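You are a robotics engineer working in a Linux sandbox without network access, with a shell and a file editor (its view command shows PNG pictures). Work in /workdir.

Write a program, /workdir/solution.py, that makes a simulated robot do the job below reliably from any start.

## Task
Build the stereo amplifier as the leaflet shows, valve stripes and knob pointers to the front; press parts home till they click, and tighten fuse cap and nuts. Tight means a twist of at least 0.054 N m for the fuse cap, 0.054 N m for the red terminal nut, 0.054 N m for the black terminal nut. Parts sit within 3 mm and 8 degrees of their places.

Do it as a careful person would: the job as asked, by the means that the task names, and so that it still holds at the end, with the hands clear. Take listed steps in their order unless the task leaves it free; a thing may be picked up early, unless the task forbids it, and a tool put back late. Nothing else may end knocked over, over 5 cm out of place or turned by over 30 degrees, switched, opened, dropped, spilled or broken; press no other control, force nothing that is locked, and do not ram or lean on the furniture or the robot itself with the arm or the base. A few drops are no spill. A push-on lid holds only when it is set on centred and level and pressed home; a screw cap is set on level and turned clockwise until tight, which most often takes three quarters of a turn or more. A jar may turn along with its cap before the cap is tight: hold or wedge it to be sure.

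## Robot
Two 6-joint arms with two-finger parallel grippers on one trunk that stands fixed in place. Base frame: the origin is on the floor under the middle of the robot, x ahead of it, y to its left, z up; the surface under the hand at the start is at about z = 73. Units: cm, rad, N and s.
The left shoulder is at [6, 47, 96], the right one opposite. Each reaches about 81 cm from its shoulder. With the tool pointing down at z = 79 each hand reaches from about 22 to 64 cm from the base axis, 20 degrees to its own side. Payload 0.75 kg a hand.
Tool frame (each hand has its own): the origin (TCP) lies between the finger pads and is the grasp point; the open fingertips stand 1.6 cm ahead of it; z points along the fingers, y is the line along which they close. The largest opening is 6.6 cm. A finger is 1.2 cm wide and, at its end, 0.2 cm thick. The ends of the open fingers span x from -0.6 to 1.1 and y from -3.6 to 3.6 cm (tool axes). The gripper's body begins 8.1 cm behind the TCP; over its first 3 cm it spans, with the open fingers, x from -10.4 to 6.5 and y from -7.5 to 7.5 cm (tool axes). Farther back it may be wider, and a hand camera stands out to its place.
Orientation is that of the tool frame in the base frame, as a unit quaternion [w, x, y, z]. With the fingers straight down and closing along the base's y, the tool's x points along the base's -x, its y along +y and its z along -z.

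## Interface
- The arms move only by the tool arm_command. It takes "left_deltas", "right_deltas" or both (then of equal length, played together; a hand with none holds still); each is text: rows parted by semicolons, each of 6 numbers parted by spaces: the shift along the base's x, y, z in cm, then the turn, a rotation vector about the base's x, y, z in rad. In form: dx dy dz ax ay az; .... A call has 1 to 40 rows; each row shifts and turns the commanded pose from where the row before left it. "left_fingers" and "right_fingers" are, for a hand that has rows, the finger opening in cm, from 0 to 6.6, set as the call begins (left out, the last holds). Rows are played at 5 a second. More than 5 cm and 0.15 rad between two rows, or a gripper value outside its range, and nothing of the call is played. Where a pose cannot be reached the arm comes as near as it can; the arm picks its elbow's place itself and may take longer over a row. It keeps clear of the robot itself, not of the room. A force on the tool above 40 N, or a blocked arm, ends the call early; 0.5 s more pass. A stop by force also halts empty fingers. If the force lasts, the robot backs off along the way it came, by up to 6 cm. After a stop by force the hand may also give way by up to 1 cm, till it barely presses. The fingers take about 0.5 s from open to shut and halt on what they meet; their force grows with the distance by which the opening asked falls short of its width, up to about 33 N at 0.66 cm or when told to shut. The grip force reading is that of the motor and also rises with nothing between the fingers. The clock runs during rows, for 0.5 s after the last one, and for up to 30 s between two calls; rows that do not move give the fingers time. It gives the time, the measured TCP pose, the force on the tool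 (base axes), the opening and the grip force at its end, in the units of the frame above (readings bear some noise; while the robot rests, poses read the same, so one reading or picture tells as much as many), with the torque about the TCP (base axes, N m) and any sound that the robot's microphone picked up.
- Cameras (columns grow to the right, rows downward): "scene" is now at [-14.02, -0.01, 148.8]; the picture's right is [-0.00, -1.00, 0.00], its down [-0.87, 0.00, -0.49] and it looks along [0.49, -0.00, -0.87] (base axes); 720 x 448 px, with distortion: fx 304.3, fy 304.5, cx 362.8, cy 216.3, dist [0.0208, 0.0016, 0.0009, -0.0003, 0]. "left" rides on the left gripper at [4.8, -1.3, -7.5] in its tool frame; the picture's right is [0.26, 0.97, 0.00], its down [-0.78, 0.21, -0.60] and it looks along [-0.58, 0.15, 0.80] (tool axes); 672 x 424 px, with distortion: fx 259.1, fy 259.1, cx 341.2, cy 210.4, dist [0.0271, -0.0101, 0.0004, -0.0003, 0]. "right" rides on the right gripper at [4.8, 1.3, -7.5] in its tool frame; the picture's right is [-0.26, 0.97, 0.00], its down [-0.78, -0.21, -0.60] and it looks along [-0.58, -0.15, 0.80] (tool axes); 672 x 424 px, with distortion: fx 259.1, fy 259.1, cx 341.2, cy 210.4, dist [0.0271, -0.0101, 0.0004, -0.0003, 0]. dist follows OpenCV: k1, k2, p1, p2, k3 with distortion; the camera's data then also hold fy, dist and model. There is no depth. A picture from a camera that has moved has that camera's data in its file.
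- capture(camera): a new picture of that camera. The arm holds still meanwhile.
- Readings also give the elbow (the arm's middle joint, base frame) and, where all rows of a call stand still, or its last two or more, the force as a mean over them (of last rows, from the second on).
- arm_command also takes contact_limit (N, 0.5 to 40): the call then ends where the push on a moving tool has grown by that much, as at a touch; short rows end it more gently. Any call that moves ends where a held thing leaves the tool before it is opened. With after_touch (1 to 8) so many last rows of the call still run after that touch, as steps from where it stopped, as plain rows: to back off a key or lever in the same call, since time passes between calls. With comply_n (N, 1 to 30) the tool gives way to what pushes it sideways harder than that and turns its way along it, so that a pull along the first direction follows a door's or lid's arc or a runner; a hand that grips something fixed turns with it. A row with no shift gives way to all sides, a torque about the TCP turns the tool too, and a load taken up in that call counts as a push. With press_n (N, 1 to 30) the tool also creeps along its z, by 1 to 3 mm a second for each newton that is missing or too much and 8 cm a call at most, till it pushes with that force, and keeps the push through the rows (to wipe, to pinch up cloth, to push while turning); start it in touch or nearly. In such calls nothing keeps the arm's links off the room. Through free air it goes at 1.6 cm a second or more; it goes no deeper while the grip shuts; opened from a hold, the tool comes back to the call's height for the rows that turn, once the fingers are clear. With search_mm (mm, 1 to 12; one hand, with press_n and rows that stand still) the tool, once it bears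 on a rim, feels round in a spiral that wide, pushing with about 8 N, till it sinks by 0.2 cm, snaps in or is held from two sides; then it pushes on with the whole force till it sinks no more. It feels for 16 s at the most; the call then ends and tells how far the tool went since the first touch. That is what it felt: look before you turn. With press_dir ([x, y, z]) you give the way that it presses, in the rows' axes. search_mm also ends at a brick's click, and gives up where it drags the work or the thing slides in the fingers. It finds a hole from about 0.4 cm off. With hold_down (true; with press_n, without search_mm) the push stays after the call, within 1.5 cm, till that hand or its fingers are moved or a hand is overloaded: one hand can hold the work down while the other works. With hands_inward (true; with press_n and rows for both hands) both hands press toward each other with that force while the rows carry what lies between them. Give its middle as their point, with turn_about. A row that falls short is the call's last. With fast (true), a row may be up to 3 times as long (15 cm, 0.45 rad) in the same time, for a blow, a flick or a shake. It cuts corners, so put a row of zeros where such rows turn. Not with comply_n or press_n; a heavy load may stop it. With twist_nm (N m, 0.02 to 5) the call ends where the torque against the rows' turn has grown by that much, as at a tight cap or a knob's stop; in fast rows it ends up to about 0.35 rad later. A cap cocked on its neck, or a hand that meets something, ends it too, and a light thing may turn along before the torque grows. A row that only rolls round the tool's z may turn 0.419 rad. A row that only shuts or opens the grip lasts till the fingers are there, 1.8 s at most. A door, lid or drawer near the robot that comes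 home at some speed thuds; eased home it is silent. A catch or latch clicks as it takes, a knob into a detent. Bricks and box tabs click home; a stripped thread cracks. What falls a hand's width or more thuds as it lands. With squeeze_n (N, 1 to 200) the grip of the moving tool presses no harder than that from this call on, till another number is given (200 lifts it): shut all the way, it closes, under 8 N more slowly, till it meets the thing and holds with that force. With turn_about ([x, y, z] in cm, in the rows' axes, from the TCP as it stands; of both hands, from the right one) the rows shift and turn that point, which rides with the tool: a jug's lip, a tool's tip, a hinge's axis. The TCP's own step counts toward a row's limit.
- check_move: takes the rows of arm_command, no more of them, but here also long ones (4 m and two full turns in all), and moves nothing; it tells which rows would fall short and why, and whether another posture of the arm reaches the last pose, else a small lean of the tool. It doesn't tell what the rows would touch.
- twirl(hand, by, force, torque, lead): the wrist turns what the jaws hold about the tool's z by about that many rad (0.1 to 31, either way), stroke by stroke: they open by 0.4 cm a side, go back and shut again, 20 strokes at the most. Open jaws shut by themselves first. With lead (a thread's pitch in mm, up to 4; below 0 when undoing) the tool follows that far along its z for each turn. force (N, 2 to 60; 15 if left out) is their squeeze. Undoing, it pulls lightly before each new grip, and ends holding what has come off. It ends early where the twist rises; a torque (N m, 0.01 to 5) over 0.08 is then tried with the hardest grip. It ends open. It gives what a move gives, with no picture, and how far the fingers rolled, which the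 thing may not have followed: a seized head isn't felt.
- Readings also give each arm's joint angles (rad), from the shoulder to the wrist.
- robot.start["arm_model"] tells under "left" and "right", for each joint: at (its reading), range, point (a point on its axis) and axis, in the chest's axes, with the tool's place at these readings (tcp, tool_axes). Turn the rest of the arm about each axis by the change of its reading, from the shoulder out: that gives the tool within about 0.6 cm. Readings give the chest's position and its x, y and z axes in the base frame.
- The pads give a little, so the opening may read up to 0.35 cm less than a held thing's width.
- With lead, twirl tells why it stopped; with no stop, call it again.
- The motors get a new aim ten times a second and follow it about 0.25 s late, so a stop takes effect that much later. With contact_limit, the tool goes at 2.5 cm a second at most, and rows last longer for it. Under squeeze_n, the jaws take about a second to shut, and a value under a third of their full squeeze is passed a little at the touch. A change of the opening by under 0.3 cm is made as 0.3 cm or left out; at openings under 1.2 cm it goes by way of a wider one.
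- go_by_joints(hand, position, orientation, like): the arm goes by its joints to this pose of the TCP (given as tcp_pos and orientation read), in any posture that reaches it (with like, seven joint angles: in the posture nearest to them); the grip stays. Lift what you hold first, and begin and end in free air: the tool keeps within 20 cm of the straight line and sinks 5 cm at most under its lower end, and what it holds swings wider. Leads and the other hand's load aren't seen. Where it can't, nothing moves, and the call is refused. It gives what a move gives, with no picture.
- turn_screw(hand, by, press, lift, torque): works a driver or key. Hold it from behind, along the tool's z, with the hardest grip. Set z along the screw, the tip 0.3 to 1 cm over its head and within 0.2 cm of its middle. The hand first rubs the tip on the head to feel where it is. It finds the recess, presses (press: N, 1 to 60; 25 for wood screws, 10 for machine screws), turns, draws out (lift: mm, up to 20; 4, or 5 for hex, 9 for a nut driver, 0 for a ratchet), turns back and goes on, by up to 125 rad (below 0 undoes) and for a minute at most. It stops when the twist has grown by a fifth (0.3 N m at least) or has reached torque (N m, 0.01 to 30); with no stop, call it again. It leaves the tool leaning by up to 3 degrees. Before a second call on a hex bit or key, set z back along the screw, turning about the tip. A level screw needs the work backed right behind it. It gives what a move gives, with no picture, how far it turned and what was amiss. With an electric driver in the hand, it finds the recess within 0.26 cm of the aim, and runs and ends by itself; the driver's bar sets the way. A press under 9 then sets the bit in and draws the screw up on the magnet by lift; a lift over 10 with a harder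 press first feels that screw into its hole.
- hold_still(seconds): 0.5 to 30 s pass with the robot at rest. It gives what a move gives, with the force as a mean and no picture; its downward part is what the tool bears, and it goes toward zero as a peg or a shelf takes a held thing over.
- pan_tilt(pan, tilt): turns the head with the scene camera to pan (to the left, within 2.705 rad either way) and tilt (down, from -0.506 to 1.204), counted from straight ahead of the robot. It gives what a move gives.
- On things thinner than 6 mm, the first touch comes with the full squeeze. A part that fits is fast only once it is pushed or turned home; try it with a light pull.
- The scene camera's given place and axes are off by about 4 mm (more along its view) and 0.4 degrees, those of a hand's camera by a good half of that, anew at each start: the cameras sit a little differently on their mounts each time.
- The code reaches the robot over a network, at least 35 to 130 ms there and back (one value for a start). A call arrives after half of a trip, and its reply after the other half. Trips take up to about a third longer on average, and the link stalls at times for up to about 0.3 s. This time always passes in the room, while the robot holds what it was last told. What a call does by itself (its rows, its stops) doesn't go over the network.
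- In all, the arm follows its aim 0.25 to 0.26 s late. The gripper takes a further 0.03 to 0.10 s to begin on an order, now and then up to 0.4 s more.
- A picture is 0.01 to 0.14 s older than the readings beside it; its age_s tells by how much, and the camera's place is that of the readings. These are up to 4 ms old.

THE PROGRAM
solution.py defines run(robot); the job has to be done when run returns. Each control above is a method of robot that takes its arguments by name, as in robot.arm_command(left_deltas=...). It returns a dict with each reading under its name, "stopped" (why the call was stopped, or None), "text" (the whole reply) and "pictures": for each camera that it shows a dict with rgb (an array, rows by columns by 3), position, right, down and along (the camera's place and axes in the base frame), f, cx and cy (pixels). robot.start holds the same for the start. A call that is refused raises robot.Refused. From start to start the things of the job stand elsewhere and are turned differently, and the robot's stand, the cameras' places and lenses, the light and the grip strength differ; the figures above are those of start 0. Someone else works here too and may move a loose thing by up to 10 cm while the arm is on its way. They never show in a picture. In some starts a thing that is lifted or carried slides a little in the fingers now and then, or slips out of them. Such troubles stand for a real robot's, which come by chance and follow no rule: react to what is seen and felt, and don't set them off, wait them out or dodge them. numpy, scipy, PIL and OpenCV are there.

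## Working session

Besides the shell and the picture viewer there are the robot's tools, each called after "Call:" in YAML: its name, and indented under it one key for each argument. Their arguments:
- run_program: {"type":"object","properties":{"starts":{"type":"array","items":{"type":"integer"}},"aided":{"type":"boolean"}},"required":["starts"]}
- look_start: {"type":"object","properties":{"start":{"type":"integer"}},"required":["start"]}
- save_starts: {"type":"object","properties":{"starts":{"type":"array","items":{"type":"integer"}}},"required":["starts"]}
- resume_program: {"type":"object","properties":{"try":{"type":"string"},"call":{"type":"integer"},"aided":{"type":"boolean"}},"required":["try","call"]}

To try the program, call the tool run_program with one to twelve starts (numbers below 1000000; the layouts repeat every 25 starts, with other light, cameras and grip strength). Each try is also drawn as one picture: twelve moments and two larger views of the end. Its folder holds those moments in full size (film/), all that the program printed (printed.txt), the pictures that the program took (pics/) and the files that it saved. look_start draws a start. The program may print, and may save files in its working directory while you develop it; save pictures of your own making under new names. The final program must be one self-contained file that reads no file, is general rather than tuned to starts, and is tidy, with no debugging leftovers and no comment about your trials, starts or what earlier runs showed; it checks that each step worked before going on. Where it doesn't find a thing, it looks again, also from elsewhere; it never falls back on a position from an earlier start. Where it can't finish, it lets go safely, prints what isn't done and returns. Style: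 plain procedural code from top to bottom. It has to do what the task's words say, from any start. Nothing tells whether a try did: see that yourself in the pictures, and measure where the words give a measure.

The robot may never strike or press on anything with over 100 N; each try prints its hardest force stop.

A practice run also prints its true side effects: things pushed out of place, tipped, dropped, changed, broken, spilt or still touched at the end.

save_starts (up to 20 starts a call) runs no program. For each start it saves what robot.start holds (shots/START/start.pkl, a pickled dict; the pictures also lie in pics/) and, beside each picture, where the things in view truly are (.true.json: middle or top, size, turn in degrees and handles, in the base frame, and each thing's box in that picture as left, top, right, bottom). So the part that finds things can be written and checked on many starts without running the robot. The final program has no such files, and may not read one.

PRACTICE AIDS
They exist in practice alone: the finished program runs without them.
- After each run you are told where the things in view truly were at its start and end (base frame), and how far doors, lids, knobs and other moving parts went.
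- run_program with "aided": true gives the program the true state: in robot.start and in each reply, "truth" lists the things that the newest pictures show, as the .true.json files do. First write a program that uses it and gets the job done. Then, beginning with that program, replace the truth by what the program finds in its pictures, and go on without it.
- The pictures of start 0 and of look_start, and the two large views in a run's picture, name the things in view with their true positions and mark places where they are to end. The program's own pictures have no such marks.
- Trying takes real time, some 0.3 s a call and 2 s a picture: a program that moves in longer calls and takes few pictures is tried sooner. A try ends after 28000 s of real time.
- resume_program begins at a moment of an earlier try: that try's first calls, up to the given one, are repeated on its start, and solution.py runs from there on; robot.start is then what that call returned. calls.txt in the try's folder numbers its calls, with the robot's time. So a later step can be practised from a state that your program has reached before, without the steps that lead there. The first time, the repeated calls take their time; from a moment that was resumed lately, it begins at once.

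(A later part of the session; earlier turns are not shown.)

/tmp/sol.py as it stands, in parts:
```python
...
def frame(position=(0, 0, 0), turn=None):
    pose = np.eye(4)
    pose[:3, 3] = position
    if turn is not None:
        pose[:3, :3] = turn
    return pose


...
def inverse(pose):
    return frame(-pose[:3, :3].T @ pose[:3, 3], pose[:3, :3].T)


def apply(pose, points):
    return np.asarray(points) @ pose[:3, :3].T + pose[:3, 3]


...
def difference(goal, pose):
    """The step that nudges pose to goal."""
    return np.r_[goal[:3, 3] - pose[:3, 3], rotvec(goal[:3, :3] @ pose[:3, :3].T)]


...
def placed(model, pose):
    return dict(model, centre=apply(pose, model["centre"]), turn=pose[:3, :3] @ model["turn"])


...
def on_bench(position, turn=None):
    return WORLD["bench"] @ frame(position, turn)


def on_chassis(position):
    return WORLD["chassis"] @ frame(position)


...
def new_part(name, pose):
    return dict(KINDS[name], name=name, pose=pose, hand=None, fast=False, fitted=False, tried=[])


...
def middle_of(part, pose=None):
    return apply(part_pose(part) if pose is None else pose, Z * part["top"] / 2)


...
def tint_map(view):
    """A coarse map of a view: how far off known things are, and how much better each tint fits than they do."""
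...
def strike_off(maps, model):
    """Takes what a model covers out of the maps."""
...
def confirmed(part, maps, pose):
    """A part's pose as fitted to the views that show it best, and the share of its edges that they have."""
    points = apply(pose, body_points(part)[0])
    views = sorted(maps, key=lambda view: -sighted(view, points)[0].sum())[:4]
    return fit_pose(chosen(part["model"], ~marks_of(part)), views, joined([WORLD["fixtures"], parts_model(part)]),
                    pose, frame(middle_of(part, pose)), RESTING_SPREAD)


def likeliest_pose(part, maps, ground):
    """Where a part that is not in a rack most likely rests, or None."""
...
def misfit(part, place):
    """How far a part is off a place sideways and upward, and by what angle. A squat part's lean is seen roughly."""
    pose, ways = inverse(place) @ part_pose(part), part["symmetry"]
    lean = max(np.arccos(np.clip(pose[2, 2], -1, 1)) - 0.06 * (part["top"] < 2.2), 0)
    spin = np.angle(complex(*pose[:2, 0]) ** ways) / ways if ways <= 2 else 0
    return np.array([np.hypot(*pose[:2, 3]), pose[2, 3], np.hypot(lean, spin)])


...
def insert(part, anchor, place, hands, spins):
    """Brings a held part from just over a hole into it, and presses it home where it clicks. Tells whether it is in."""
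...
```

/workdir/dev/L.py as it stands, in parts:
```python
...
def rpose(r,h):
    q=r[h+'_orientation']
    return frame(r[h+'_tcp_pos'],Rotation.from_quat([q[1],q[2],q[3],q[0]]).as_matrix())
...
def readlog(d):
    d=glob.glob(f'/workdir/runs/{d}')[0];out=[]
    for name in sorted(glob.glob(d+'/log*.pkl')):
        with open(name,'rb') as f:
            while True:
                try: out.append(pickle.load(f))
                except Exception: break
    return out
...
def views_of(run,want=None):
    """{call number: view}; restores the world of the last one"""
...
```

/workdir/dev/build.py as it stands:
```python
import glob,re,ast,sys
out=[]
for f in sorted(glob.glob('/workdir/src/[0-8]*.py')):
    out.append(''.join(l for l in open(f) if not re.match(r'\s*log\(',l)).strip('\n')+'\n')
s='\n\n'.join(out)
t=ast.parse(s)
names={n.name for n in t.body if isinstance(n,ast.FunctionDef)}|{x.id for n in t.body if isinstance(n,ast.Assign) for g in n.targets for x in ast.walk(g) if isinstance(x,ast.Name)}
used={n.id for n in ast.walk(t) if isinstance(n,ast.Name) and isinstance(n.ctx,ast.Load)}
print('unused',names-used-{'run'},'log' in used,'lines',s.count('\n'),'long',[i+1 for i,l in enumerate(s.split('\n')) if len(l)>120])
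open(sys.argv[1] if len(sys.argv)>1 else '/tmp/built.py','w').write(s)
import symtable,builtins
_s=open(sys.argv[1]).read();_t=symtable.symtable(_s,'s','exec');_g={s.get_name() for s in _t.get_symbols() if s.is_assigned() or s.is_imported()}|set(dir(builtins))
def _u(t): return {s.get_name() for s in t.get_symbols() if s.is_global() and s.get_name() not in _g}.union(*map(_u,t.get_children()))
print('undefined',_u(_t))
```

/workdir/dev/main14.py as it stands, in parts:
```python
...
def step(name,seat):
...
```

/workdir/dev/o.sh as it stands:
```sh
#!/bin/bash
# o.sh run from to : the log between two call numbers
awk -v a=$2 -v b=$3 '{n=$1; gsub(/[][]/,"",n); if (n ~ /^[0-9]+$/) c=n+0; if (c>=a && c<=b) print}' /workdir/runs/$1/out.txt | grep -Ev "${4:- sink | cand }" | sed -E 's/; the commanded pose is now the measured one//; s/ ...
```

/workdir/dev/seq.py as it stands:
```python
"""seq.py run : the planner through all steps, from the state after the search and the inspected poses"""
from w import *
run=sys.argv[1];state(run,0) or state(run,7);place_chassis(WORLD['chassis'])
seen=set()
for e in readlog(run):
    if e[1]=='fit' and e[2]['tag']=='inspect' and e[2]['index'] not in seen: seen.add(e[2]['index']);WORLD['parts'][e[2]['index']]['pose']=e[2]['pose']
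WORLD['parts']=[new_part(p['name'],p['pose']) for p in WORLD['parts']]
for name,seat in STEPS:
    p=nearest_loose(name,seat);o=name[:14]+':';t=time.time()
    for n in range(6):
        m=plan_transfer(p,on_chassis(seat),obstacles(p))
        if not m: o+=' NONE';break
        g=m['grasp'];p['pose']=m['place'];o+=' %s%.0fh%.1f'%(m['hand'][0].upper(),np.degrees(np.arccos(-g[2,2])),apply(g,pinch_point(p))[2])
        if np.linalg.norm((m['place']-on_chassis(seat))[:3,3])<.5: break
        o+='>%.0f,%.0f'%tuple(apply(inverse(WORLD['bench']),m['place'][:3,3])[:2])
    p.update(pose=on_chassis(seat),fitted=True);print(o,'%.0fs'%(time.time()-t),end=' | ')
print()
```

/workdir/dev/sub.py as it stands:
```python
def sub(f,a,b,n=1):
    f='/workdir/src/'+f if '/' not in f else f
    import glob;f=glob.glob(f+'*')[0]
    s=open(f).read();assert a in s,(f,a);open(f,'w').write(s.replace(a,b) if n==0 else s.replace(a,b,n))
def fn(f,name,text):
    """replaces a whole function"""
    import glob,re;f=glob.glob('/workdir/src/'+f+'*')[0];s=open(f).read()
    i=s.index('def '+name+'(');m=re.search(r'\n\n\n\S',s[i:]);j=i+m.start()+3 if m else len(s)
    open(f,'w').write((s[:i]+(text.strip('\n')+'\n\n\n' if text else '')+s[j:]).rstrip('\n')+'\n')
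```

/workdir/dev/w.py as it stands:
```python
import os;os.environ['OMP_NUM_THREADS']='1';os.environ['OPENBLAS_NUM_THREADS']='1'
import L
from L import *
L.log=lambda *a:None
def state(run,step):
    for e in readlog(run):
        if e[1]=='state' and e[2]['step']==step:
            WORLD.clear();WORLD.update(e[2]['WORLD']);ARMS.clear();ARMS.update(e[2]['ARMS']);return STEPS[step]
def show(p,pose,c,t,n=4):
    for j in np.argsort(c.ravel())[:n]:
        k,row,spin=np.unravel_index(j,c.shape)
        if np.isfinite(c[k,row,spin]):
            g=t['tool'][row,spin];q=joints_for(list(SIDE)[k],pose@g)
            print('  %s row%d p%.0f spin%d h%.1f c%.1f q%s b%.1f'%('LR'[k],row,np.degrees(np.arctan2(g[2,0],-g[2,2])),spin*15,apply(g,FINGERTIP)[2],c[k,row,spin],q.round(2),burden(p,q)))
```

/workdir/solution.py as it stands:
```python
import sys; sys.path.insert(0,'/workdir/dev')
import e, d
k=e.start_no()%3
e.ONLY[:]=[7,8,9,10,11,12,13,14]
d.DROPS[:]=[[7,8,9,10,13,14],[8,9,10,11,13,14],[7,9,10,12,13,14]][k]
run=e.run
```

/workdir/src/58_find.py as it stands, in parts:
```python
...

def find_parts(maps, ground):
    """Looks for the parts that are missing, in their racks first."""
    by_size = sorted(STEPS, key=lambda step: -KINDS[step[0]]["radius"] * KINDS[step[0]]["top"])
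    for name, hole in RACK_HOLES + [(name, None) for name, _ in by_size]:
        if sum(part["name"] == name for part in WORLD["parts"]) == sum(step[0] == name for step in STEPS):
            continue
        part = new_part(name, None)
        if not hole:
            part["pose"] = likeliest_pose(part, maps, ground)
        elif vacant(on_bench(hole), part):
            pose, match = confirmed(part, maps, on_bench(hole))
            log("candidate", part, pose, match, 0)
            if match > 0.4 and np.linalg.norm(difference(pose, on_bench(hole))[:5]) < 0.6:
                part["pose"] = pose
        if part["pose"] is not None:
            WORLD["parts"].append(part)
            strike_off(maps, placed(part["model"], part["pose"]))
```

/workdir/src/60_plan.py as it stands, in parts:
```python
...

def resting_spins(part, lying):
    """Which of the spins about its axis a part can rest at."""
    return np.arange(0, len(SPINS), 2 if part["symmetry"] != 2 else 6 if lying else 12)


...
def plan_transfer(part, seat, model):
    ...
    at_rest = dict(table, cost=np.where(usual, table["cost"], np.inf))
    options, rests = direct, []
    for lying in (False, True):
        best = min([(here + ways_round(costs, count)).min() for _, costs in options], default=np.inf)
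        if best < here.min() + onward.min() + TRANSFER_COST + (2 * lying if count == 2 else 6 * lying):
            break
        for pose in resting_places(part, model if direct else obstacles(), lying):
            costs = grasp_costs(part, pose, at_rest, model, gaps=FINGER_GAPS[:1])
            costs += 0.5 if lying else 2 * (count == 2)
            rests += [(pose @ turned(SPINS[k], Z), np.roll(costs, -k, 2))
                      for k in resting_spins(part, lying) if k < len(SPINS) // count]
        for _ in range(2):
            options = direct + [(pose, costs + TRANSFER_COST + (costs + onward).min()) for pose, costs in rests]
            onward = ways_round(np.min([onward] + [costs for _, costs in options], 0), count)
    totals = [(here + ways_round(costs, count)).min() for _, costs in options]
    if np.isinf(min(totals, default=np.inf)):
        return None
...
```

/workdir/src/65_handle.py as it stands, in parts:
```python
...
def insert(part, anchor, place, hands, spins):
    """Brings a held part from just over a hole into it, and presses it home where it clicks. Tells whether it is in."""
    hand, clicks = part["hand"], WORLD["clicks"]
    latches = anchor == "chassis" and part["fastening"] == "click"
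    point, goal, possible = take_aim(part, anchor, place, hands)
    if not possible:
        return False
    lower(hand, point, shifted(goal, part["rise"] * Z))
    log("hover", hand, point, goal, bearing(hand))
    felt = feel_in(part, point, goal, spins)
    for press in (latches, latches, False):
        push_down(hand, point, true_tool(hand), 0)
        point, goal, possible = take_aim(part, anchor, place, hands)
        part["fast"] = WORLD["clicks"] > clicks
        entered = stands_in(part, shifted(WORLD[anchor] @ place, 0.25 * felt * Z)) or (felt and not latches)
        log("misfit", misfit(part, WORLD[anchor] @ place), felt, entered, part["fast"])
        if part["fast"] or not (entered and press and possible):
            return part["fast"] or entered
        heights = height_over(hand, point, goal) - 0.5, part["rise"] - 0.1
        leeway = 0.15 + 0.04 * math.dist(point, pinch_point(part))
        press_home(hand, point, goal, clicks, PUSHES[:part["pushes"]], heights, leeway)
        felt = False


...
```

```bash
cd /workdir; F=" sink | cand | held | hover | push |MOVED| before "; dev/o.sh 040_start14 89 427 "$F" | cut -c1-170; echo; dev/o.sh 040_start7 493 835 "$F"| cut -c1-170; dev/o.sh 040_start1 313 380 "$F"| cut -c1-170; grep -h "inspect" runs/040_start{14,21,7,4}/out.txt | grep -E "\[-?[0-9.]+ -?[0-9.]+ (7|9|12|-0)\.[0-9]\] t(107|86|99|89) "
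```

```text
  93 inspect [90, 93] [0.27 0.41] d [8.6 25.1 -22.8] [115 -4 37] [0.61 34.91] [2.1 -42.3 -1.8] t25 y50 TRUE [1.9 -42.1 -2.3] yaw 50.0 tilt 23
  93 plan right pitch -25 h 2.1 w 5.12 to [7.0 -13.3 1.3]
  110 grip [0.04 -0.13 0.06] 5.17
INJECT lift [2.0 -41.9 1.1] t26 y49 0.0
  127 inspect [125, 127] [0.67 0.28] d [24.6 -26.0 -17.0] [-67 -83 1] [0.30 1.09] [2.0 -42.2 -1.9] t82 y47 TRUE [1.6 -42.0 -2.3] yaw 50.0 tilt 23
  129 inspect [125, 127, 129] [0.67 0.28 0.67] d [-3.2 34.4 4.3] [7 -10 89] [0.32 0.40] [2.0 -42.3 -1.9] t91 y40 TRUE [1.6 -42.0 -2.3] yaw 50.0 tilt 23
  132 inspect [125, 127, 129, 132] [0.67 0.28 0.67 0.13] d [-35.4 -3.0 2.3] [5 -6 90] [0.29 3.40] [2.0 -42.3 -1.8] t95 y44 TRUE [1.6 -42.0 -2.3] yaw 50.0 tilt 23
  134 inspect [125, 127, 129, 132, 134] [0.67 0.28 0.67 0.13 0.42] d [14.3 -9.4 -24.4] [23 -100 58] [0.28 0.24] [2.0 -42.0 -1.6] t14 y-36 TRUE [1.6 -42.0 -2.3] yaw 50.0 t
  134 plan right pitch 15 h 2.0 w 5.12 to [7.0 -13.3 1.3]
  148 grip [0.05 0.04 0.04] 5.20
   [178] ['the right : [0.41, -1.07, 0.0]']
    179 feel [2.6 -12.6 10.7] [-1.5 1.4 1.1] 3 F [2 2 3]
  184 misfit [1.07 1.06 0.05] False False False
   [224] ['the right : [0.42, -1.05, 0.03]']
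    225 feel [2.9 -13.1 10.6] [-2.3 2.1 1.5] -1 F [-2 -2 -1]
  231 misfit [1.13 1.09 0.04] False False False
   [264] ['the right : [0.54, -1.11, 0.04]']
    265 feel [3.3 -13.3 10.6] [-2.0 2.0 1.2] 1 F [-5 -5 0]
  272 misfit [1.21 1.09 0.05] False False False
   [319] ['the right : [0.31, -0.97, 0.03]']
    320 feel [0.7 -13.2 10.1] [-2.9 2.6 0.8] 4 F [11 12 6]
  325 misfit [0.97 1.09 0.06] False False False
  332 put failed
  333 tuck -0.05 2.00 16.16 14.79 14
  360 inspect [358, 360] [0.68 0.57] d [-0.8 0.1 -0.4] [-17 17 -87] [0.82 37.41] [2.1 -41.9 -1.6] t14 y-126 TRUE [2.0 -41.9 -2.1] yaw 54.0 tilt 14
  360 plan right pitch 25 h 2.1 w 5.12 to [7.0 -13.3 1.3]
  371 grip [0.03 0.10 -0.01] 5.17
  409 misfit [0.04 0.14 0.01] True True False
   [412] ['heard: snap']
  415 misfit [0.02 0.03 0.01] False True True
  427 inspect [425, 427] [0.62 0.67] d [-0.6 0.5 0.2] [0 -0 180] [0.79 47.66] [7.0 -13.3 3.9] t1 y-90 TRUE [7.0 -13.3 3.3] yaw -90.0 tilt 0
  427 SEATED True [0.5 0.5 0.7] TRUE [7.0 -13.3 3.3] yaw -90.0 tilt 0
== output transformer 13.3 427 t 727.2 cpu 51

  497 inspect [495, 497] [0.74 0.64] d [-1.7 0.3 -0.4] [0 3 15] [0.59 7.29] [7.3 -23.0 -1.6] t0 y-75 TRUE [7.3 -23.0 -1.9] yaw -75.0 tilt 0
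  499 inspect [495, 497, 499] [0.74 0.64 0.70] d [0.2 0.3 0.1] [0 -0 1] [0.59 9.76] [7.3 -23.0 -1.5] t0 y-75 TRUE [7.3 -23.0 -1.9] yaw -75.0 tilt 0
  501 inspect [495, 497, 499, 501] [0.74 0.64 0.70 0.70] d [-0.0 -0.1 0.0] [-0 0 -0] [0.58 13.60] [7.3 -23.0 -1.5] t0 y-75 TRUE [7.3 -23.0 -1.9] yaw -75.0 tilt 0
  503 inspect [495, 497, 499, 501, 503] [0.74 0.64 0.70 0.70 0.74] d [-0.1 -0.2 -0.1] [-0 0 -0] [0.59 15.75] [7.3 -23.0 -1.6] t0 y-75 TRUE [7.3 -23.0 -1.9] yaw -75.0 tilt
  503 plan right pitch -35 h 2.2 w 2.08 to [-2.6 5.3 1.0]
  512 grip [0.07 -0.01 0.03] 1.91
INJECT lift [7.6 -23.0 2.7] t3 y-76 0.0
  531 inspect [529, 531] [0.74 0.75] d [-4.9 -0.1 0.6] [13 0 108] [0.20 0.00] [7.4 -23.3 2.8] t9 y33 TRUE [4.1 -21.8 -3.4] yaw -128.0 tilt 114
  546 SEARCH 6 views reach 14 missing []
  550 inspect [548, 550] [0.63 0.63] d [11.9 2.1 4.0] [19 -15 -3] [0.32 1.40] [-1.1 -25.7 -4.0] t94 y-33 TRUE [4.1 -21.8 -3.4] yaw -128.0 tilt 114
  552 inspect [548, 550, 552] [0.63 0.63 0.45] d [0.5 0.6 1.7] [-39 39 4] [0.27 7.18] [-1.1 -25.7 -3.9] t97 y127 TRUE [4.1 -21.8 -3.4] yaw -128.0 tilt 114
  554 inspect [548, 550, 552, 554] [0.63 0.63 0.45 0.59] d [-3.9 -7.8 0.3] [-79 66 16] [0.28 1.14] [-1.3 -26.3 -3.9] t97 y149 TRUE [4.1 -21.8 -3.4] yaw -128.0 tilt 114
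  556 inspect [548, 550, 552, 554, 556] [0.63 0.63 0.45 0.59 0.62] d [-0.2 -0.3 -0.2] [-58 43 9] [0.28 6.03] [-1.3 -26.3 -3.9] t96 y-49 TRUE [4.1 -21.8 -3.4] yaw -128.0 t
  556 plan right pitch -60 h 2.3 w 2.08 to [7.3 -23.0 -4.0]
  583 inspect [581, 583] [0.53 0.59] d [-13.5 -6.6 4.2] [-121 -92 93] [0.31 9.11] [-5.7 -23.0 -3.6] t99 y127 TRUE [3.9 -22.3 -3.5] yaw -116.0 tilt 112
  585 inspect [581, 583, 585] [0.53 0.59 0.48] d [1.6 -2.5 0.2] [1 -0 2] [0.19 9.78] [-5.7 -23.3 -3.6] t99 y128 TRUE [3.9 -22.3 -3.5] yaw -116.0 tilt 112
  675 SEARCH 42 views reach [30.  64.1] missing []
  679 inspect [677, 679] [0.79 0.65] d [35.0 -18.6 13.7] [29 -26 -172] [0.51 4.09] [3.6 -22.2 -3.7] t112 y-131 TRUE [3.9 -22.3 -3.5] yaw -116.0 tilt 112
  681 inspect [677, 679, 681] [0.79 0.65 0.76] d [0.1 0.1 -0.1] [-0 0 0] [0.53 3.68] [3.6 -22.2 -3.7] t112 y-132 TRUE [3.9 -22.3 -3.5] yaw -116.0 tilt 112
  683 inspect [677, 679, 681, 683] [0.79 0.65 0.76 0.57] d [0.0 -0.2 -0.4] [139 -72 62] [0.55 1.29] [3.6 -22.2 -3.7] t111 y21 TRUE [3.9 -22.3 -3.5] yaw -116.0 tilt 112
  685 inspect [677, 679, 681, 683, 685] [0.79 0.65 0.76 0.57 0.64] d [-0.0 0.2 0.3] [14 -8 7] [0.57 1.02] [3.6 -22.2 -3.7] t112 y62 TRUE [3.9 -22.3 -3.5] yaw -116.0 tilt 
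  685 plan right pitch 90 h 2.5 w 2.08 to [-13.2 -22.8 -4.2]
  696 grip [-0.06 0.08 -0.10] 1.93
  722 inspect [719, 722] [0.64 0.51] d [-0.9 -0.1 -0.5] [-153 88 1] [0.59 2.60] [-15.2 -21.5 -4.2] t90 y148 TRUE [-14.9 -21.7 -4.2] yaw -120.0 tilt 90
  724 inspect [719, 722, 724] [0.64 0.51 0.71] d [-0.2 0.0 -0.1] [7 -4 -0] [0.52 4.14] [-15.2 -21.5 -4.2] t90 y143 TRUE [-14.9 -21.7 -4.2] yaw -120.0 tilt 90
  726 inspect [719, 722, 724, 726] [0.64 0.51 0.71 0.50] d [-0.0 0.0 -0.1] [1 -0 -0] [0.51 1.13] [-15.2 -21.5 -4.2] t89 y136 TRUE [-14.9 -21.7 -4.2] yaw -120.0 tilt 90
  728 inspect [719, 722, 724, 726, 728] [0.64 0.51 0.71 0.50 0.66] d [0.1 -0.1 0.0] [-0 -0 -0] [0.50 2.77] [-15.2 -21.5 -4.2] t89 y138 TRUE [-14.9 -21.7 -4.2] yaw -120.0 
  728 plan right pitch -35 h 2.2 w 2.08 to [7.3 -23.0 -4.0]
  736 grip [0.01 -0.01 0.06] 1.91
  756 misfit [0.17 0.00 0.00] True True False
  766 inspect [764, 766] [0.64 0.69] d [-0.0 -0.1 0.0] [-1 0 -164] [0.57 8.73] [7.4 -22.9 -1.6] t1 y-179 TRUE [7.4 -22.9 -1.9] yaw 179.0 tilt 0
  769 inspect [764, 766, 769] [0.64 0.69 0.68] d [0.3 -0.6 -0.0] [-1 -1 -2] [0.55 9.11] [7.4 -22.9 -1.6] t0 y180 TRUE [7.4 -22.9 -1.9] yaw 179.0 tilt 0
  771 inspect [764, 766, 769, 771] [0.64 0.69 0.68 0.82] d [-0.1 0.1 0.1] [0 0 1] [0.59 14.04] [7.4 -22.9 -1.6] t0 y-180 TRUE [7.4 -22.9 -1.9] yaw 179.0 tilt 0
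  773 inspect [764, 766, 769, 771, 773] [0.64 0.69 0.68 0.82 0.65] d [-0.2 0.0 -0.0] [0 0 -0] [0.57 8.16] [7.4 -22.9 -1.6] t0 y180 TRUE [7.4 -22.9 -1.9] yaw 179.0 tilt 0
  773 plan right pitch -53 h 2.3 w 2.08 to [-2.6 5.3 1.0]
  784 grip [-0.01 -0.06 0.05] 1.95
  816 misfit [0.08 0.39 0.01] True True False
   [818] ['heard: snap']
  821 misfit [0.02 -0.03 0.01] False True True
  833 inspect [831, 833] [0.56 0.55] d [-0.0 0.7 0.0] [0 0 -0] [0.51 12.47] [-2.6 5.3 3.4] t1 y-90 TRUE [-2.6 5.3 3.1] yaw -92.0 tilt 0
  835 inspect [831, 833, 835] [0.56 0.55 0.55] d [0.1 -0.2 0.1] [-0 -0 -1] [0.51 16.65] [-2.6 5.3 3.4] t1 y-91 TRUE [-2.6 5.3 3.1] yaw -92.0 tilt 0
  835 SEATED True [0.3 -0.2 1.0] TRUE [-2.6 5.3 3.1] yaw -92.0 tilt 0
== small driver valve -5.3 835 t 1668.6 cpu 128
  316 inspect [314, 316] [0.70 0.64] d [-52.9 23.8 0.0] [-73 -164 -0] [0.64 22.77] [-14.1 17.3 -3.7] t90 TRUE [-14.2 17.3 -3.7] yaw 66.0 tilt 90
  316 plan left pitch -68 h 3.8 w 2.92 to [-15.4 -6.6 -5.2]
  325 grip [-0.15 -0.04 -0.15] 2.87
   [332] ['heard: thud']
INJECT travel [-20.6 5.9 2.9] t73 0.0
  333 put failed
  343 inspect [341, 343] [0.67 0.59] d [44.6 -38.2 14.5] [-105 -83 112] [0.15 13.35] [-20.4 5.7 6.2] t99 TRUE [-4.8 31.2 -3.7] yaw 59.0 tilt 90
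  347 chassis [-0.09 -0.02 -0.00 0.00 -0.00 -0.01] 0.65 25.98 27.69
  357 SEARCH 6 views reach 14 missing ['smoothing capacitor']
  362 inspect [359, 362] [0.58 0.56] d [0.0 0.3 -0.2] [0 0 0] [0.72 37.57] [-4.8 31.2 -3.7] t90 TRUE [-4.8 31.2 -3.7] yaw 59.0 tilt 90
  362 plan left pitch -45 h 3.6 w 2.92 to [-15.4 -0.6 -5.2]
  371 grip [-0.06 0.03 0.03] 2.87
  523 inspect [521, 523] [0.69 0.68] d [-56.6 17.7 14.4] [-80 -150 -51] [0.32 8.82] [-2.5 27.3 9.2] t107 TRUE [-5.5 22.9 -3.7] yaw 11.0 tilt 90
  878 inspect [876, 878] [0.73 0.69] d [-54.4 -10.2 -11.2] [2 -97 102] [0.34 10.58] [-3.6 -6.8 12.7] t86 TRUE [-3.4 -11.2 1.4] yaw -155.0 tilt 90
  416 inspect [414, 416] [0.71 0.61] d [-39.8 33.5 4.3] [-114 -131 2] [0.34 13.80] [0.5 31.0 7.8] t99 TRUE [-5.7 24.2 -3.7] yaw 60.0 tilt 90
  832 inspect [830, 832] [0.69 0.58] d [-15.1 -6.3 2.4] [-1 0 -40] [0.32 5.07] [-11.9 -8.5 -0.2] t89 TRUE [-15.2 -11.0 -3.8] yaw -142.0 tilt 90
```

View /workdir/runs/040_start1/film.png

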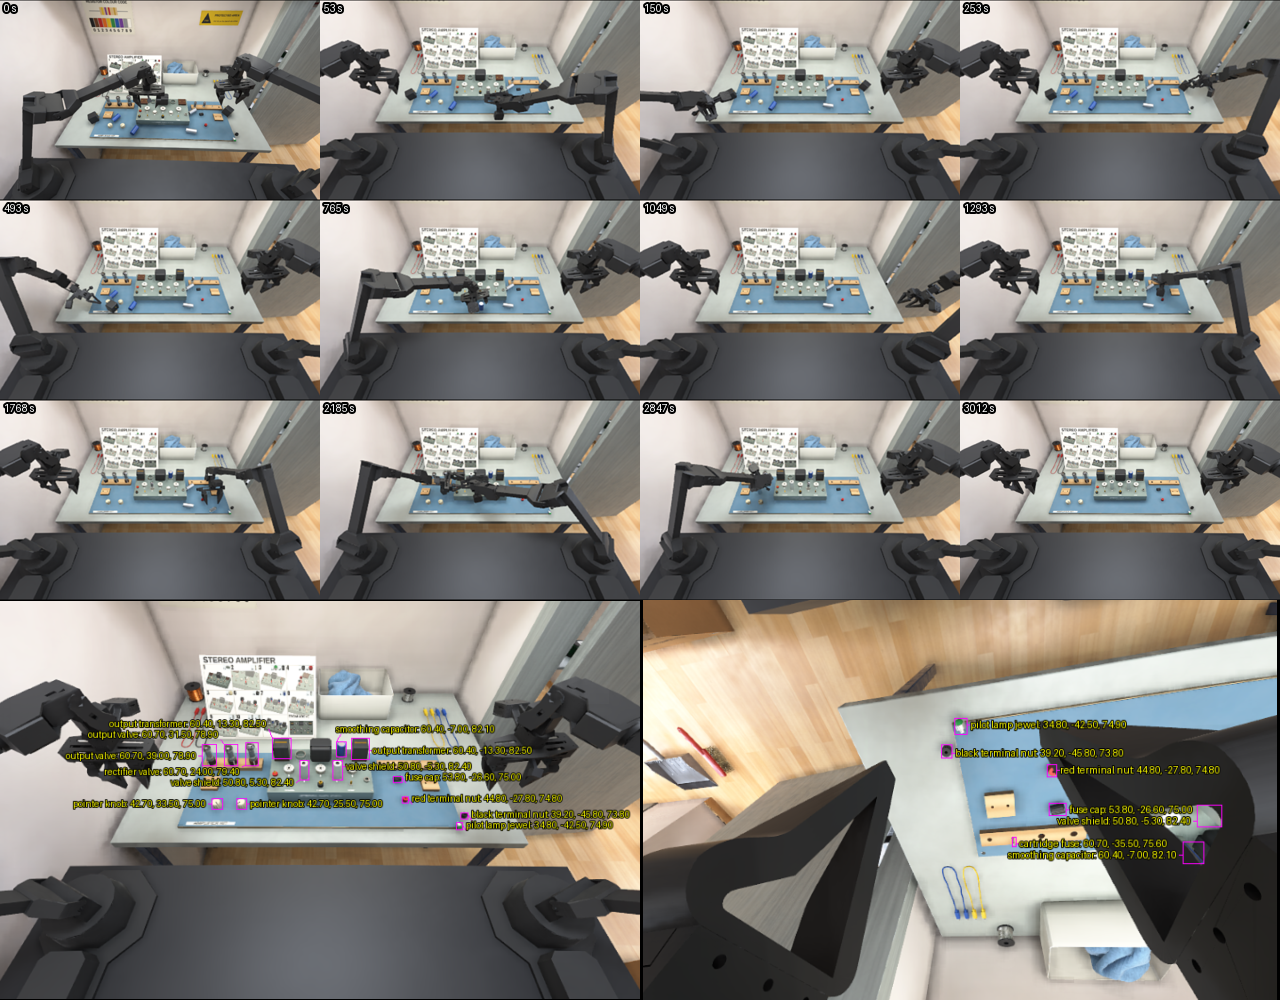

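```bash
cd /workdir/dev; cat > /tmp/b.py <<'E'
import sys; sys.path.insert(0,'/workdir/dev')
from w import *
from multiprocessing import Pool
def f(run):
    o=[];n=0;last=None;prev=None
    for e in readlog(run):
        if e[1]=='v': last=e[2]
        if e[1]=='arm_command' and last:
            for name,pose,h,_ in last['parts']:
                if h and h+'_deltas' in e[2] and h+'_fingers' not in e[2] and prev[h+'_grasp_force']>10:
                    T=rpose(prev,h);P=[]
                    for r in e[2][h+'_deltas'].split(';'):
                        r=np.array(r.split(),float);T=frame(T[:3,3]+r[:3],rot(r[3:])@T[:3,:3]);P.append(T[:3,3]-last['bench'][:3,3])
                    P=np.array(P)
                    if np.ptp(P,axis=0).max()>6:
                        n+=1
                        if P[:,0].min()<min(P[0,0],P[-1,0],-11)-2.5: o.append(f"{run[9:]} {e[0]} {name[-6:]} {P[0].round(0)} {P[P[:,0].argmin()].round(0)} {P[-1].round(0)}")
        if len(e)>3 and 'left_tcp_pos' in e[3]: prev=e[3]
    return o,n
R=Pool(4).map(f,[p.split('/')[-1] for p in glob.glob('/workdir/runs/039_*')])
for o,n in R:
    for l in o: print(l)
print(sum(n for o,n in R))
E
python /tmp/b.py; grep -h " plan " ../runs/039_*/out.txt | grep -E "to \[-1[0-9]" | awk '{print $9, $13}' | sort | uniq -c;  grep -h " plan " ../runs/039_*/out.txt | grep -E "w 2.(92|76) to \[-1[0-9]" | awk '{print $11,$12}' | tr '\n' ' '
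```

```text
76 1216 acitor [-12.  17.   3.] [-21.  -2.   7.] [-14.  -4.   1.]
296
      4 1.76 -4.3]
     16 1.76 -5.2]
      3 1.94 -4.2]
      2 2.76 -3.8]
      1 2.76 -5.2]
     17 2.92 -3.7]
      5 2.92 -5.2]
      2 5.12 -2.6]
[-11.4 31.4 [-12.8 7.9 [-16.8 -33.1 [-15.4 -38.5 [-15.4 3.3 [-15.4 38.3 [-11.4 0.4 [-15.4 -34.6 [-12.4 37.5 [-11.4 0.4 [-16.8 -33.1 [-15.4 38.3 [-13.8 -36.3 [-11.4 0.4 [-15.4 -5.6 [-15.4 0.4 [-15.4 0.4 [-15.4 3.4 [-15.4 -30.7 [-12.4 37.5 [-11.4 -0.6 [-16.8 -33.1 [-15.4 -38.5 [-15.4 38.3 [-11.4 0.4 
```

```bash
cd /workdir/dev; cat > /tmp/b.py <<'E'
import sys; sys.path.insert(0,'/workdir/dev')
from w import *
from multiprocessing import Pool
def f(a):
    run,k=a
    S=[e for e in readlog(run) if e[1]=='survey'];e=S[k] if k<10 else [e for e in S if e[0]==k][0]
    V=views_of(run,e[2]);maps=[tint_map(v) for v in V.values()]
    there=[p for p in WORLD['parts'] if p['fitted']];o=[]
    for name,seat in STEPS:
        occ=[p for p in there if p['name']==name and math.dist(p['pose'][:3,3],on_chassis(seat)[:3,3])<1]
        WORLD['parts']=[p for p in there if not any(p is x for x in occ)]
        part=new_part(name,None);pose,m=confirmed(part,maps,on_chassis(seat))
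        o.append('%s%s%.0f'%(name.split()[-1][:3],'*' if occ else ':',100*m)+('!' if np.linalg.norm(difference(pose,on_chassis(seat))[:5])>.6 else ''))
    return run+' '+' '.join(o)
for l in Pool(4).map(f,[('039_start76',0),('039_start32',0),('039_start47',0),('040_start0',0),('040_start2',0),('039_start76',1520),('040_start8',864),('040_start1',977)]): print(l)
E
python /tmp/b.py; sed -n '/^def resting_pose/,/^def [a-z_]*(/p' ../src/56_fit.py; grep -n "def resting_pose" ../src/*.py
```

```text
039_start76 fus:24 cap:19 jew:31! nut:20! nut:29 kno:16! kno:21! tra:8 tra:27! cap:27! cap:9 val:35! val:23 shi:26 shi:23! val:20! val:20! val:22!
039_start32 fus:21 cap:18 jew:23 nut:25! nut:17 kno:11! kno:17! tra:27 tra:25 cap:27! cap:18 val:30 val:30 shi:28 shi:31 val:22! val:17! val:28!
039_start47 fus:33! cap:14 jew:23 nut:31! nut:27 kno:11! kno:10! tra:22! tra:25 cap:8 cap:17 val:26 val:18 shi:26 shi:26 val:19 val:12! val:36!
040_start0 fus:48 cap:26 jew:18 nut:18 nut:44 kno:9! kno:14! tra:15 tra:24! cap:10 cap:11 val:26 val:14 shi:26! shi:18 val:17! val:14 val:24
040_start2 fus:39! cap:20 jew:27! nut:10! nut:24! kno:19! kno:16 tra:20 tra:15 cap:31! cap:23! val:25 val:26 shi:26 shi:18 val:15! val:20! val:19!
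039_start76 fus*0 cap*82 jew*58 nut*62 nut*73 kno*45 kno*45 tra*67 tra*77 cap*80 cap:12 val:27! val:24 shi:20 shi:27! val:16! val:15! val:19!
040_start8 fus:23! cap:18 jew:25! nut:15 nut:35! kno:11! kno:7! tra*59 tra*75 cap*85 cap*84 val*21 val*54 shi:76 shi:22 val:22! val:21 val:21!
040_start1 fus:28 cap:21 jew:35 nut:21! nut:14 kno:9! kno:9! tra*79 tra*81 cap*79 cap:7 val*24! val*64 shi:77 shi:28 val:17! val:14! val:15!
def resting_pose(part, guess, views):
    """A part's pose near a guess, whichever way round it is; its match; and that way's lead over any other."""
    model, others = part["model"], joined([WORLD["fixtures"], parts_model(part)])
    marks = marks_of(part)
    upright = part["fast"] or (part["symmetry"] == 1 and guess[2, 2] > 0.9)
    fits = []
    for _ in range(1 if upright or part["symmetry"] == 2 or part["fastening"] == "loose" else 3):
        fits.append(fit_pose(chosen(model, ~marks), views, others, guess, frame(middle_of(part, guess)),
                             RESTING_SPREAD)[0])
        guess = fits[-1] @ frame(Z * (part["top"] + part["foot"]), rot(np.pi * Y))
    ways = []
    for pose in fits[-2:]:
        body = evidence(placed(chosen(model, ~marks), pose), views, others)
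        ways += [(body + evidence(placed(dict(model, weight=marks * 1.0), pose @ turn), views, others), pose @ turn)
                 for turn in like_turns(part)]
    best, pose = max(ways, key=lambda way: way[0])
    rivals = [score for score, other in ways if np.linalg.norm(difference(other, pose)[3:]) > 0.7]
    pose, match = fit_pose(model, views, others, pose, frame(middle_of(part, pose)), 0.5 * RESTING_SPREAD, (0.5,))
    return by_pointer(part, pose, views, others), match, best - max(rivals, default=-np.inf)
../src/56_fit.py:108:def resting_pose(part, guess, views):
```

```bash
cd /workdir/dev; cat > /tmp/ed.py <<'E'
import sys; sys.path.insert(0,'/workdir/dev')
from sub import *
fn('58','find_parts','''
def find_parts(maps, ground):
    """Looks for the parts that are missing: in their racks, then anywhere, and last in their seats."""
    by_size = sorted(STEPS, key=lambda step: -KINDS[step[0]]["radius"] * KINDS[step[0]]["top"])
    racks = [(name, on_bench(hole), 0.4) for name, hole in RACK_HOLES]
    seats = [(name, on_chassis(seat), 0.55) for name, seat in STEPS]
    for name, hole, least in racks + [(name, None, 0) for name, _ in by_size] + seats:
        known = [part["pose"][:3, 3] for part in WORLD["parts"] if part["name"] == name]
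        if len(known) == sum(step[0] == name for step in STEPS):
            continue
        part = new_part(name, None)
        if hole is None:
            part["pose"] = likeliest_pose(part, maps, ground)
        elif all(math.dist(place, hole[:3, 3]) > 3 for place in known):
            pose, match = confirmed(part, maps, hole)
            log("candidate", part, pose, match, 0)
            if match > least and np.linalg.norm(difference(pose, hole)[:5]) < 0.6:
                part["pose"] = pose
        if part["pose"] is not None:
            WORLD["parts"].append(part)
            strike_off(maps, placed(part["model"], part["pose"]))
''')
sub('65','''        part["fast"] = WORLD["clicks"] > clicks
        entered''','''        part["fast"] = WORLD["clicks"] > clicks and misfit(part, WORLD[anchor] @ place)[1] < 1
        entered''')
sub('60','''def resting_spins(''','''def edge_risk(part, pose):
    """How easily a part that slips out of the fingers over a place would roll off the front of the table."""
    inset = apply(inverse(WORLD["bench"]), middle_of(part, pose))[0] - MAT_X[0]
    return 0.5 * part["top"] * np.exp(-inset / 6) * np.linalg.norm(pose[:3, 2] * (0.3, 0.6, 1))


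def resting_spins(''')
sub('60','''costs += 0.5 if lying else 2 * (count == 2)''','''costs += edge_risk(part, pose) + (0.5 if lying else 2 * (count == 2))''')
E
for r in 039_start76 039_start87 039_start71 040_start0; do python seq.py $r | sed 's/ [0-9]s |/|/g; s/\([a-z]\{3\}\)[a-z ]*:/\1/g' > /tmp/$r.a & done; wait; python /tmp/ed.py; for r in 039_start76 039_start87 039_start71 040_start0; do python seq.py $r | sed 's/ [0-9]s |/|/g; s/\([a-z]\{3\}\)[a-z ]*:/\1/g' > /tmp/$r.b & done; wait; for r in 039_start76 039_start87 039_start71 040_start0; do cat /tmp/$r.a /tmp/$r.b; done
```

```text
car R25h2.8| fus R68h1.6| pil R68h0.7| red R15h1.1>-16,1 L15h1.1| bla R53h1.1| poi L45h1.3| poi L15h1.3| out R53h2.7| out L90h2.7>-9,40 L45h2.7| smo L68h4.0>-15,-6 R35h4.9| smo L35h4.9| sma R35h2.5| sma R25h2.5| val R45h4.4| val R68h4.4| out L60h6.0| rec L35h5.4| out L25h4.6| 
car R25h2.8| fus R68h1.6| pil R68h0.7| red R15h1.1>-16,1 L15h1.1| bla R53h1.1| poi L45h1.3| poi L15h1.3| out R53h2.7| out L90h2.7>-3,23 L45h2.7| smo L90h4.0>-13,8 R35h4.9| smo L35h4.9| sma R35h2.5| sma R25h2.5| val R45h4.4| val R68h4.4| out L60h6.0| rec L35h5.4| out L25h4.6| 
car R25h2.8| fus R53h1.6| pil R45h0.7| red R15h1.1>-16,5 L15h1.1| bla R53h1.1| poi L45h1.3| poi L15h1.3| out R60h2.7| out L90h2.7>-8,33 L45h2.7| smo L45h4.0>-15,3 R35h4.9| smo L35h4.9| sma R35h2.5| sma R25h2.5| val R90h4.4>-15,-31 R60h4.4| val R53h4.4| out L60h4.6| rec L35h5.4| out L25h4.6| 
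car R25h2.8| fus R53h1.6| pil R45h0.7| red R15h1.1>-16,5 L15h1.1| bla R53h1.1| poi L45h1.3| poi L15h1.3| out R60h2.7| out L90h2.7>-3,27 L45h2.7| smo L90h4.0>-13,11 R35h4.9| smo L35h4.9| sma R35h2.5| sma R25h2.5| val R90h4.4>-4,-21 R60h4.4| val R53h4.4| out L60h4.6| rec L35h5.4| out L25h4.6| 
car R35h2.8| fus R68h1.6| pil R15h0.7| red R68h1.1>-16,-9 L35h1.1| bla NONE| poi L25h1.3>-13,-4 R15h1.3| poi R150h0.8>-12,-38 R68h1.3| out R45h2.7>-2,-38 R53h2.7| out L60h2.7>-2,37 L53h3.8| smo R68h4.9| smo L53h4.9| sma R45h2.5| sma R25h2.5| val L68h3.1| val R68h4.4| out L25h4.6>-11,0 R45h4.6| rec L45h5.4| out L35h4.6| 
car R35h2.8| fus R68h1.6| pil R15h0.7| red R90h1.1>-16,-10 L45h1.1| bla NONE| poi L25h1.3>-13,-4 R15h1.3| poi R150h0.8>-12,-38 R68h1.3| out R45h2.7>-2,-38 R53h2.7| out L60h2.7>-2,37 L53h3.8| smo R68h4.9| smo L53h4.9| sma R45h2.5| sma R25h2.5| val L68h3.1| val R68h4.4| out L25h4.6>-11,0 R45h4.6| rec L45h5.4| out L35h4.6| 
car R25h2.8| fus R90h1.6>-8,-27 R53h1.6| pil R68h0.7| red L25h1.0| bla R15h1.1>-14,-10 L0h1.0| poi L15h1.3| poi L15h1.3| out R53h2.7| out L90h2.7>-0,27 L45h2.7| smo L90h4.0>-14,35 L25h4.0| smo L53h4.0>-14,19 L15h4.0| sma R90h2.1>-7,-30 L53h2.5| sma R15h2.5| val R60h5.4| val R60h5.4| out L15h4.6| rec L0h5.4| out L0h4.6| 
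car R25h2.8| fus R90h1.6>3,-32 R53h1.6| pil R68h0.7| red L25h1.0| bla R15h1.1>-14,-10 L0h1.0| poi L15h1.3| poi L15h1.3| out R53h2.7| out L90h2.7>-0,27 L45h2.7| smo L90h4.0>0,32 L53h4.0>-1,29 L15h4.0| smo L53h4.0>-1,29 L0h4.0| sma R90h2.1>-7,-30 L53h2.5| sma R15h2.5| val R60h5.4| val R60h5.4| out L15h4.6| rec L0h5.4| out L0h4.6| 
```

```bash
cd /workdir; F=" sink | cand | push |MOVED| before | hover "; dev/o.sh 039_start67 1092 1436 "$F" | cut -c1-170 | awk '/ held /{h=$0;next} /misfit/{print h} {print}' | sed -E 's/\[[0-9, ]+\] \[[0-9. ]+\] //'; echo; dev/o.sh 039_start71 1373 1671 "$F"| cut -c1-170 | awk '/ held /{h=$0;next} /misfit/{print h} {print}' | sed -E 's/\[[0-9, ]+\] \[[0-9. ]+\] //'
```

```text
  1097 inspect d [0.5 0.2 0.0] [1 -0 16] [0.51 5.99] [7.3 -23.0 -1.6] t1 y-74 TRUE [7.3 -23.0 -1.9] yaw -75.0 tilt 0
  1099 inspect d [0.2 -0.1 0.1] [1 -0 175] [0.59 0.61] [7.3 -23.0 -1.5] t0 y100 TRUE [7.3 -23.0 -1.9] yaw -75.0 tilt 0
  1101 inspect d [0.1 0.2 -0.0] [0 -0 4] [0.54 3.35] [7.3 -23.0 -1.6] t0 y104 TRUE [7.3 -23.0 -1.9] yaw -75.0 tilt 0
  1103 inspect d [0.1 -0.1 0.0] [-0 -0 -1] [0.53 3.87] [7.3 -23.0 -1.6] t0 y104 TRUE [7.3 -23.0 -1.9] yaw -75.0 
  1103 plan right pitch -25 h 2.1 w 2.08 to [7.3 -23.0 -4.0]
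  1112 grip [0.05 -0.06 0.06] 1.96
  1135 held d [0.1 0.4 0.0] [0 -0 0] [0.54]
  1135 misfit [0.16 -0.01 0.01] True True False
  1145 inspect d [-0.0 -1.5 0.4] [1 -0 -176] [0.55 4.48] [7.4 -23.0 -1.6] t1 y4 TRUE [7.4 -23.0 -1.9] yaw 1.0 tilt 0
  1147 inspect d [-0.4 0.2 -0.1] [0 0 -2] [0.53 1.65] [7.4 -23.0 -1.6] t0 y1 TRUE [7.4 -23.0 -1.9] yaw 1.0 tilt 0
  1149 inspect d [0.0 0.1 -0.0] [0 0 0] [0.50 4.29] [7.4 -23.0 -1.6] t0 y1 TRUE [7.4 -23.0 -1.9] yaw 1.0 tilt 0
  1151 inspect d [-0.1 -0.1 0.0] [-0 0 0] [0.51 3.30] [7.4 -23.0 -1.6] t1 y2 TRUE [7.4 -23.0 -1.9] yaw 1.0 tilt 
  1151 plan right pitch -25 h 2.1 w 2.08 to [7.3 -23.0 -4.0]
  1170 grip [0.09 0.16 0.01] 1.92
  1195 held d [-0.1 -0.3 0.2] [-0 -0 -0] [0.60]
  1195 misfit [0.05 -0.01 0.02] True True False
  1206 inspect d [-0.9 -0.2 0.2] [-0 2 0] [0.49 6.49] [7.3 -23.0 -1.6] t1 y-60 TRUE [7.3 -23.1 -1.9] yaw -61.0 tilt 0
  1208 inspect d [0.3 0.1 0.1] [1 -0 177] [0.53 1.13] [7.3 -23.1 -1.6] t0 y117 TRUE [7.3 -23.1 -1.9] yaw -61.0 tilt 0
  1210 inspect d [0.1 -0.0 -0.0] [-0 -0 3] [0.52 0.83] [7.3 -23.1 -1.6] t0 y120 TRUE [7.3 -23.1 -1.9] yaw -61.0 tilt 0
  1212 inspect d [-0.0 0.2 -0.1] [0 0 1] [0.52 4.80] [7.3 -23.0 -1.6] t0 y121 TRUE [7.3 -23.1 -1.9] yaw -61.0 ti
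  1212 plan right pitch -25 h 2.1 w 2.08 to [7.3 -23.0 -4.0]
  1225 grip [0.03 0.04 -0.02] 1.92
  1254 held d [0.3 0.2 0.1] [0 -0 0] [0.58]
  1254 misfit [0.04 -0.02 0.01] True True False
  1264 inspect d [-0.6 -1.2 0.4] [0 -0 179] [0.54 4.02] [7.2 -23.1 -1.6] t0 y-1 TRUE [7.2 -23.1 -1.9] yaw -1.0 tilt 0
  1266 inspect d [0.2 -0.0 0.1] [-0 -0 0] [0.50 3.38] [7.2 -23.1 -1.6] t0 y-1 TRUE [7.2 -23.1 -1.9] yaw -1.0 tilt 0
  1268 inspect d [-0.1 0.1 -0.0] [0 0 1] [0.51 4.41] [7.2 -23.1 -1.6] t0 y-0 TRUE [7.2 -23.1 -1.9] yaw -1.0 tilt 0
  1270 inspect d [0.1 0.0 -0.0] [-0 0 -0] [0.49 5.22] [7.2 -23.1 -1.6] t0 y-1 TRUE [7.2 -23.1 -1.9] yaw -1.0 til
  1270 plan right pitch -25 h 2.1 w 2.08 to [7.3 -23.0 -4.0]
  1280 grip [-0.04 -0.01 -0.00] 1.90
  1298 held d [-0.1 -0.2 0.1] [-0 0 0] [0.64]
  1298 misfit [0.12 0.65 0.01] False False False
  1323 held d [0.0 0.1 0.1] [0 -0 -0] [0.61]
  1323 misfit [0.05 -0.03 0.01] True True False
  1335 inspect d [-1.3 0.1 0.7] [0 0 0] [0.51 9.81] [7.2 -23.0 -1.5] t1 y-59 TRUE [7.2 -23.0 -1.9] yaw -60.0 tilt 0
  1337 inspect d [-0.2 -0.1 -0.1] [-0 0 -1] [0.48 3.02] [7.2 -23.0 -1.6] t1 y-60 TRUE [7.2 -23.0 -1.9] yaw -60.0 tilt 0
  1339 inspect d [0.3 0.1 0.1] [0 -0 0] [0.52 15.06] [7.2 -23.0 -1.5] t0 y-60 TRUE [7.2 -23.0 -1.9] yaw -60.0 tilt 0
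  1339 plan right pitch -35 h 2.2 w 2.08 to [-2.6 5.3 1.0]
  1350 grip [-0.01 0.01 0.01] 1.90
  1394 held d [-0.0 0.0 0.1] [0 -0 0] [0.51]
  1394 misfit [0.07 0.40 0.01] True True False
   [1397] ['heard: snap']
  1400 held d [2.2 2.5 0.6] [5 -4 0] [0.54]
  1400 misfit [0.03 0.06 0.11] False True True
  1411 inspect d [-0.5 -0.9 0.3] [-1 -0 -1] [0.58 12.00] [-2.8 5.1 3.5] t5 y-91 TRUE [-2.8 5.1 3.2] yaw -90.0 tilt 6
  1413 inspect d [-0.0 0.2 -0.1] [1 0 0] [0.61 29.26] [-2.8 5.1 3.5] t6 y-91 TRUE [-2.8 5.1 3.2] yaw -90.0 tilt 6
  1414 top left -25.00
  1434 inspect d [0.2 1.1 -0.6] [-6 3 1] [0.60 14.77] [-2.7 5.4 3.5] t2 y-89 TRUE [-2.7 5.4 3.1] yaw -91.0 tilt 2
  1436 inspect d [0.3 -0.2 0.0] [-0 -0 -1] [0.58 17.14] [-2.6 5.4 3.5] t2 y-90 TRUE [-2.7 5.4 3.1] yaw -91.0 tilt 2
  1436 SEATED True [0.4 0.3 2.4] TRUE [-2.7 5.4 3.1] yaw -91.0 tilt 2
== small driver valve -5.3 1436 t 2560.7 cpu 129

  1377 inspect d [0.2 -0.1 0.2] [0 -1 0] [0.54 11.10] [7.3 -23.0 -1.6] t0 y-74 TRUE [7.3 -23.0 -1.9] yaw -75.0 tilt 0
  1379 inspect d [0.1 -0.0 0.1] [-0 -0 0] [0.55 8.75] [7.3 -23.0 -1.5] t0 y-74 TRUE [7.3 -23.0 -1.9] yaw -75.0 tilt 0
  1381 inspect d [-0.1 -0.2 -0.1] [-0 0 -1] [0.55 13.32] [7.3 -23.0 -1.6] t0 y-75 TRUE [7.3 -23.0 -1.9] yaw -75.0 tilt 0
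  1383 inspect d [0.1 -0.0 -0.0] [-0 -0 -0] [0.56 13.84] [7.3 -23.0 -1.6] t0 y-75 TRUE [7.3 -23.0 -1.9] yaw -75.
  1383 plan right pitch -45 h 2.2 w 2.08 to [-2.6 5.3 1.0]
  1408 grip [-0.05 -0.16 0.11] 1.98
  1459 held d [-0.7 0.7 0.0] [1 1 -0] [0.53]
  1459 misfit [0.05 0.58 0.04] False False False
  1492 held d [0.7 1.2 0.1] [2 -1 -0] [0.52]
  1492 misfit [0.03 0.57 0.04] False False False
  1522 held d [0.4 0.5 0.2] [1 -1 0] [0.51]
  1522 misfit [0.05 0.55 0.02] False False False
  1543 held d [0.4 0.7 0.3] [2 -1 -0] [0.52]
  1543 misfit [0.11 0.58 0.06] False False False
  1573 held d [0.5 1.3 0.3] [3 -2 0] [0.52]
  1573 misfit [0.06 0.54 0.09] False False False
  1578 put failed
  1595 held d [0.1 0.7 0.2] [1 -0 0] [0.51]
  1595 misfit [0.11 0.00 0.03] True True False
  1608 inspect d [0.3 -0.7 -0.2] [-2 0 18] [0.60 3.58] [7.2 -23.1 -1.6] t0 y-58 TRUE [7.2 -23.1 -1.9] yaw -58.0 tilt 0
  1610 inspect d [-0.1 0.0 0.1] [0 -0 0] [0.59 2.18] [7.2 -23.1 -1.6] t0 y-57 TRUE [7.2 -23.1 -1.9] yaw -58.0 tilt 0
  1612 inspect d [0.1 0.1 0.0] [0 -0 0] [0.57 7.44] [7.2 -23.1 -1.6] t0 y-57 TRUE [7.2 -23.1 -1.9] yaw -58.0 tilt 0
  1614 inspect d [0.1 -0.0 0.0] [-0 -0 -0] [0.57 8.18] [7.2 -23.1 -1.6] t0 y-58 TRUE [7.2 -23.1 -1.9] yaw -58.0 
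  1614 plan right pitch -45 h 2.2 w 2.08 to [-2.6 5.3 1.0]
  1626 grip [-0.23 -0.13 -0.09] 1.94
  1653 held d [0.7 1.2 0.2] [3 -2 -0] [0.53]
  1653 misfit [0.01 0.34 0.05] True True False
   [1655] ['heard: snap']
  1658 held d [1.9 2.1 0.8] [5 -4 0] [0.57]
  1658 misfit [0.00 0.06 0.08] False True True
  1669 inspect d [0.0 -0.7 0.1] [-0 -0 -0] [0.55 13.45] [-2.7 5.1 3.5] t5 y-90 TRUE [-2.7 5.2 3.2] yaw -89.0 tilt 5
  1671 inspect d [-0.1 0.3 0.1] [0 -0 1] [0.55 21.47] [-2.8 5.1 3.5] t5 y-90 TRUE [-2.7 5.2 3.2] yaw -89.0 tilt 5
  1671 SEATED True [0.4 0.7 4.8] TRUE [-2.7 5.2 3.2] yaw -89.0 tilt 5
== small driver valve -5.3 1671 t 2948.7 cpu 129
```

```bash
cd /workdir; python dev/build.py /workdir/solution.py; rm -rf dev/src_041; cp -r src dev/src_041; cp solution.py dev/sol_041.py; python -c "import solution"
```

```text
unused set() False lines 2392 long []
undefined set()
```

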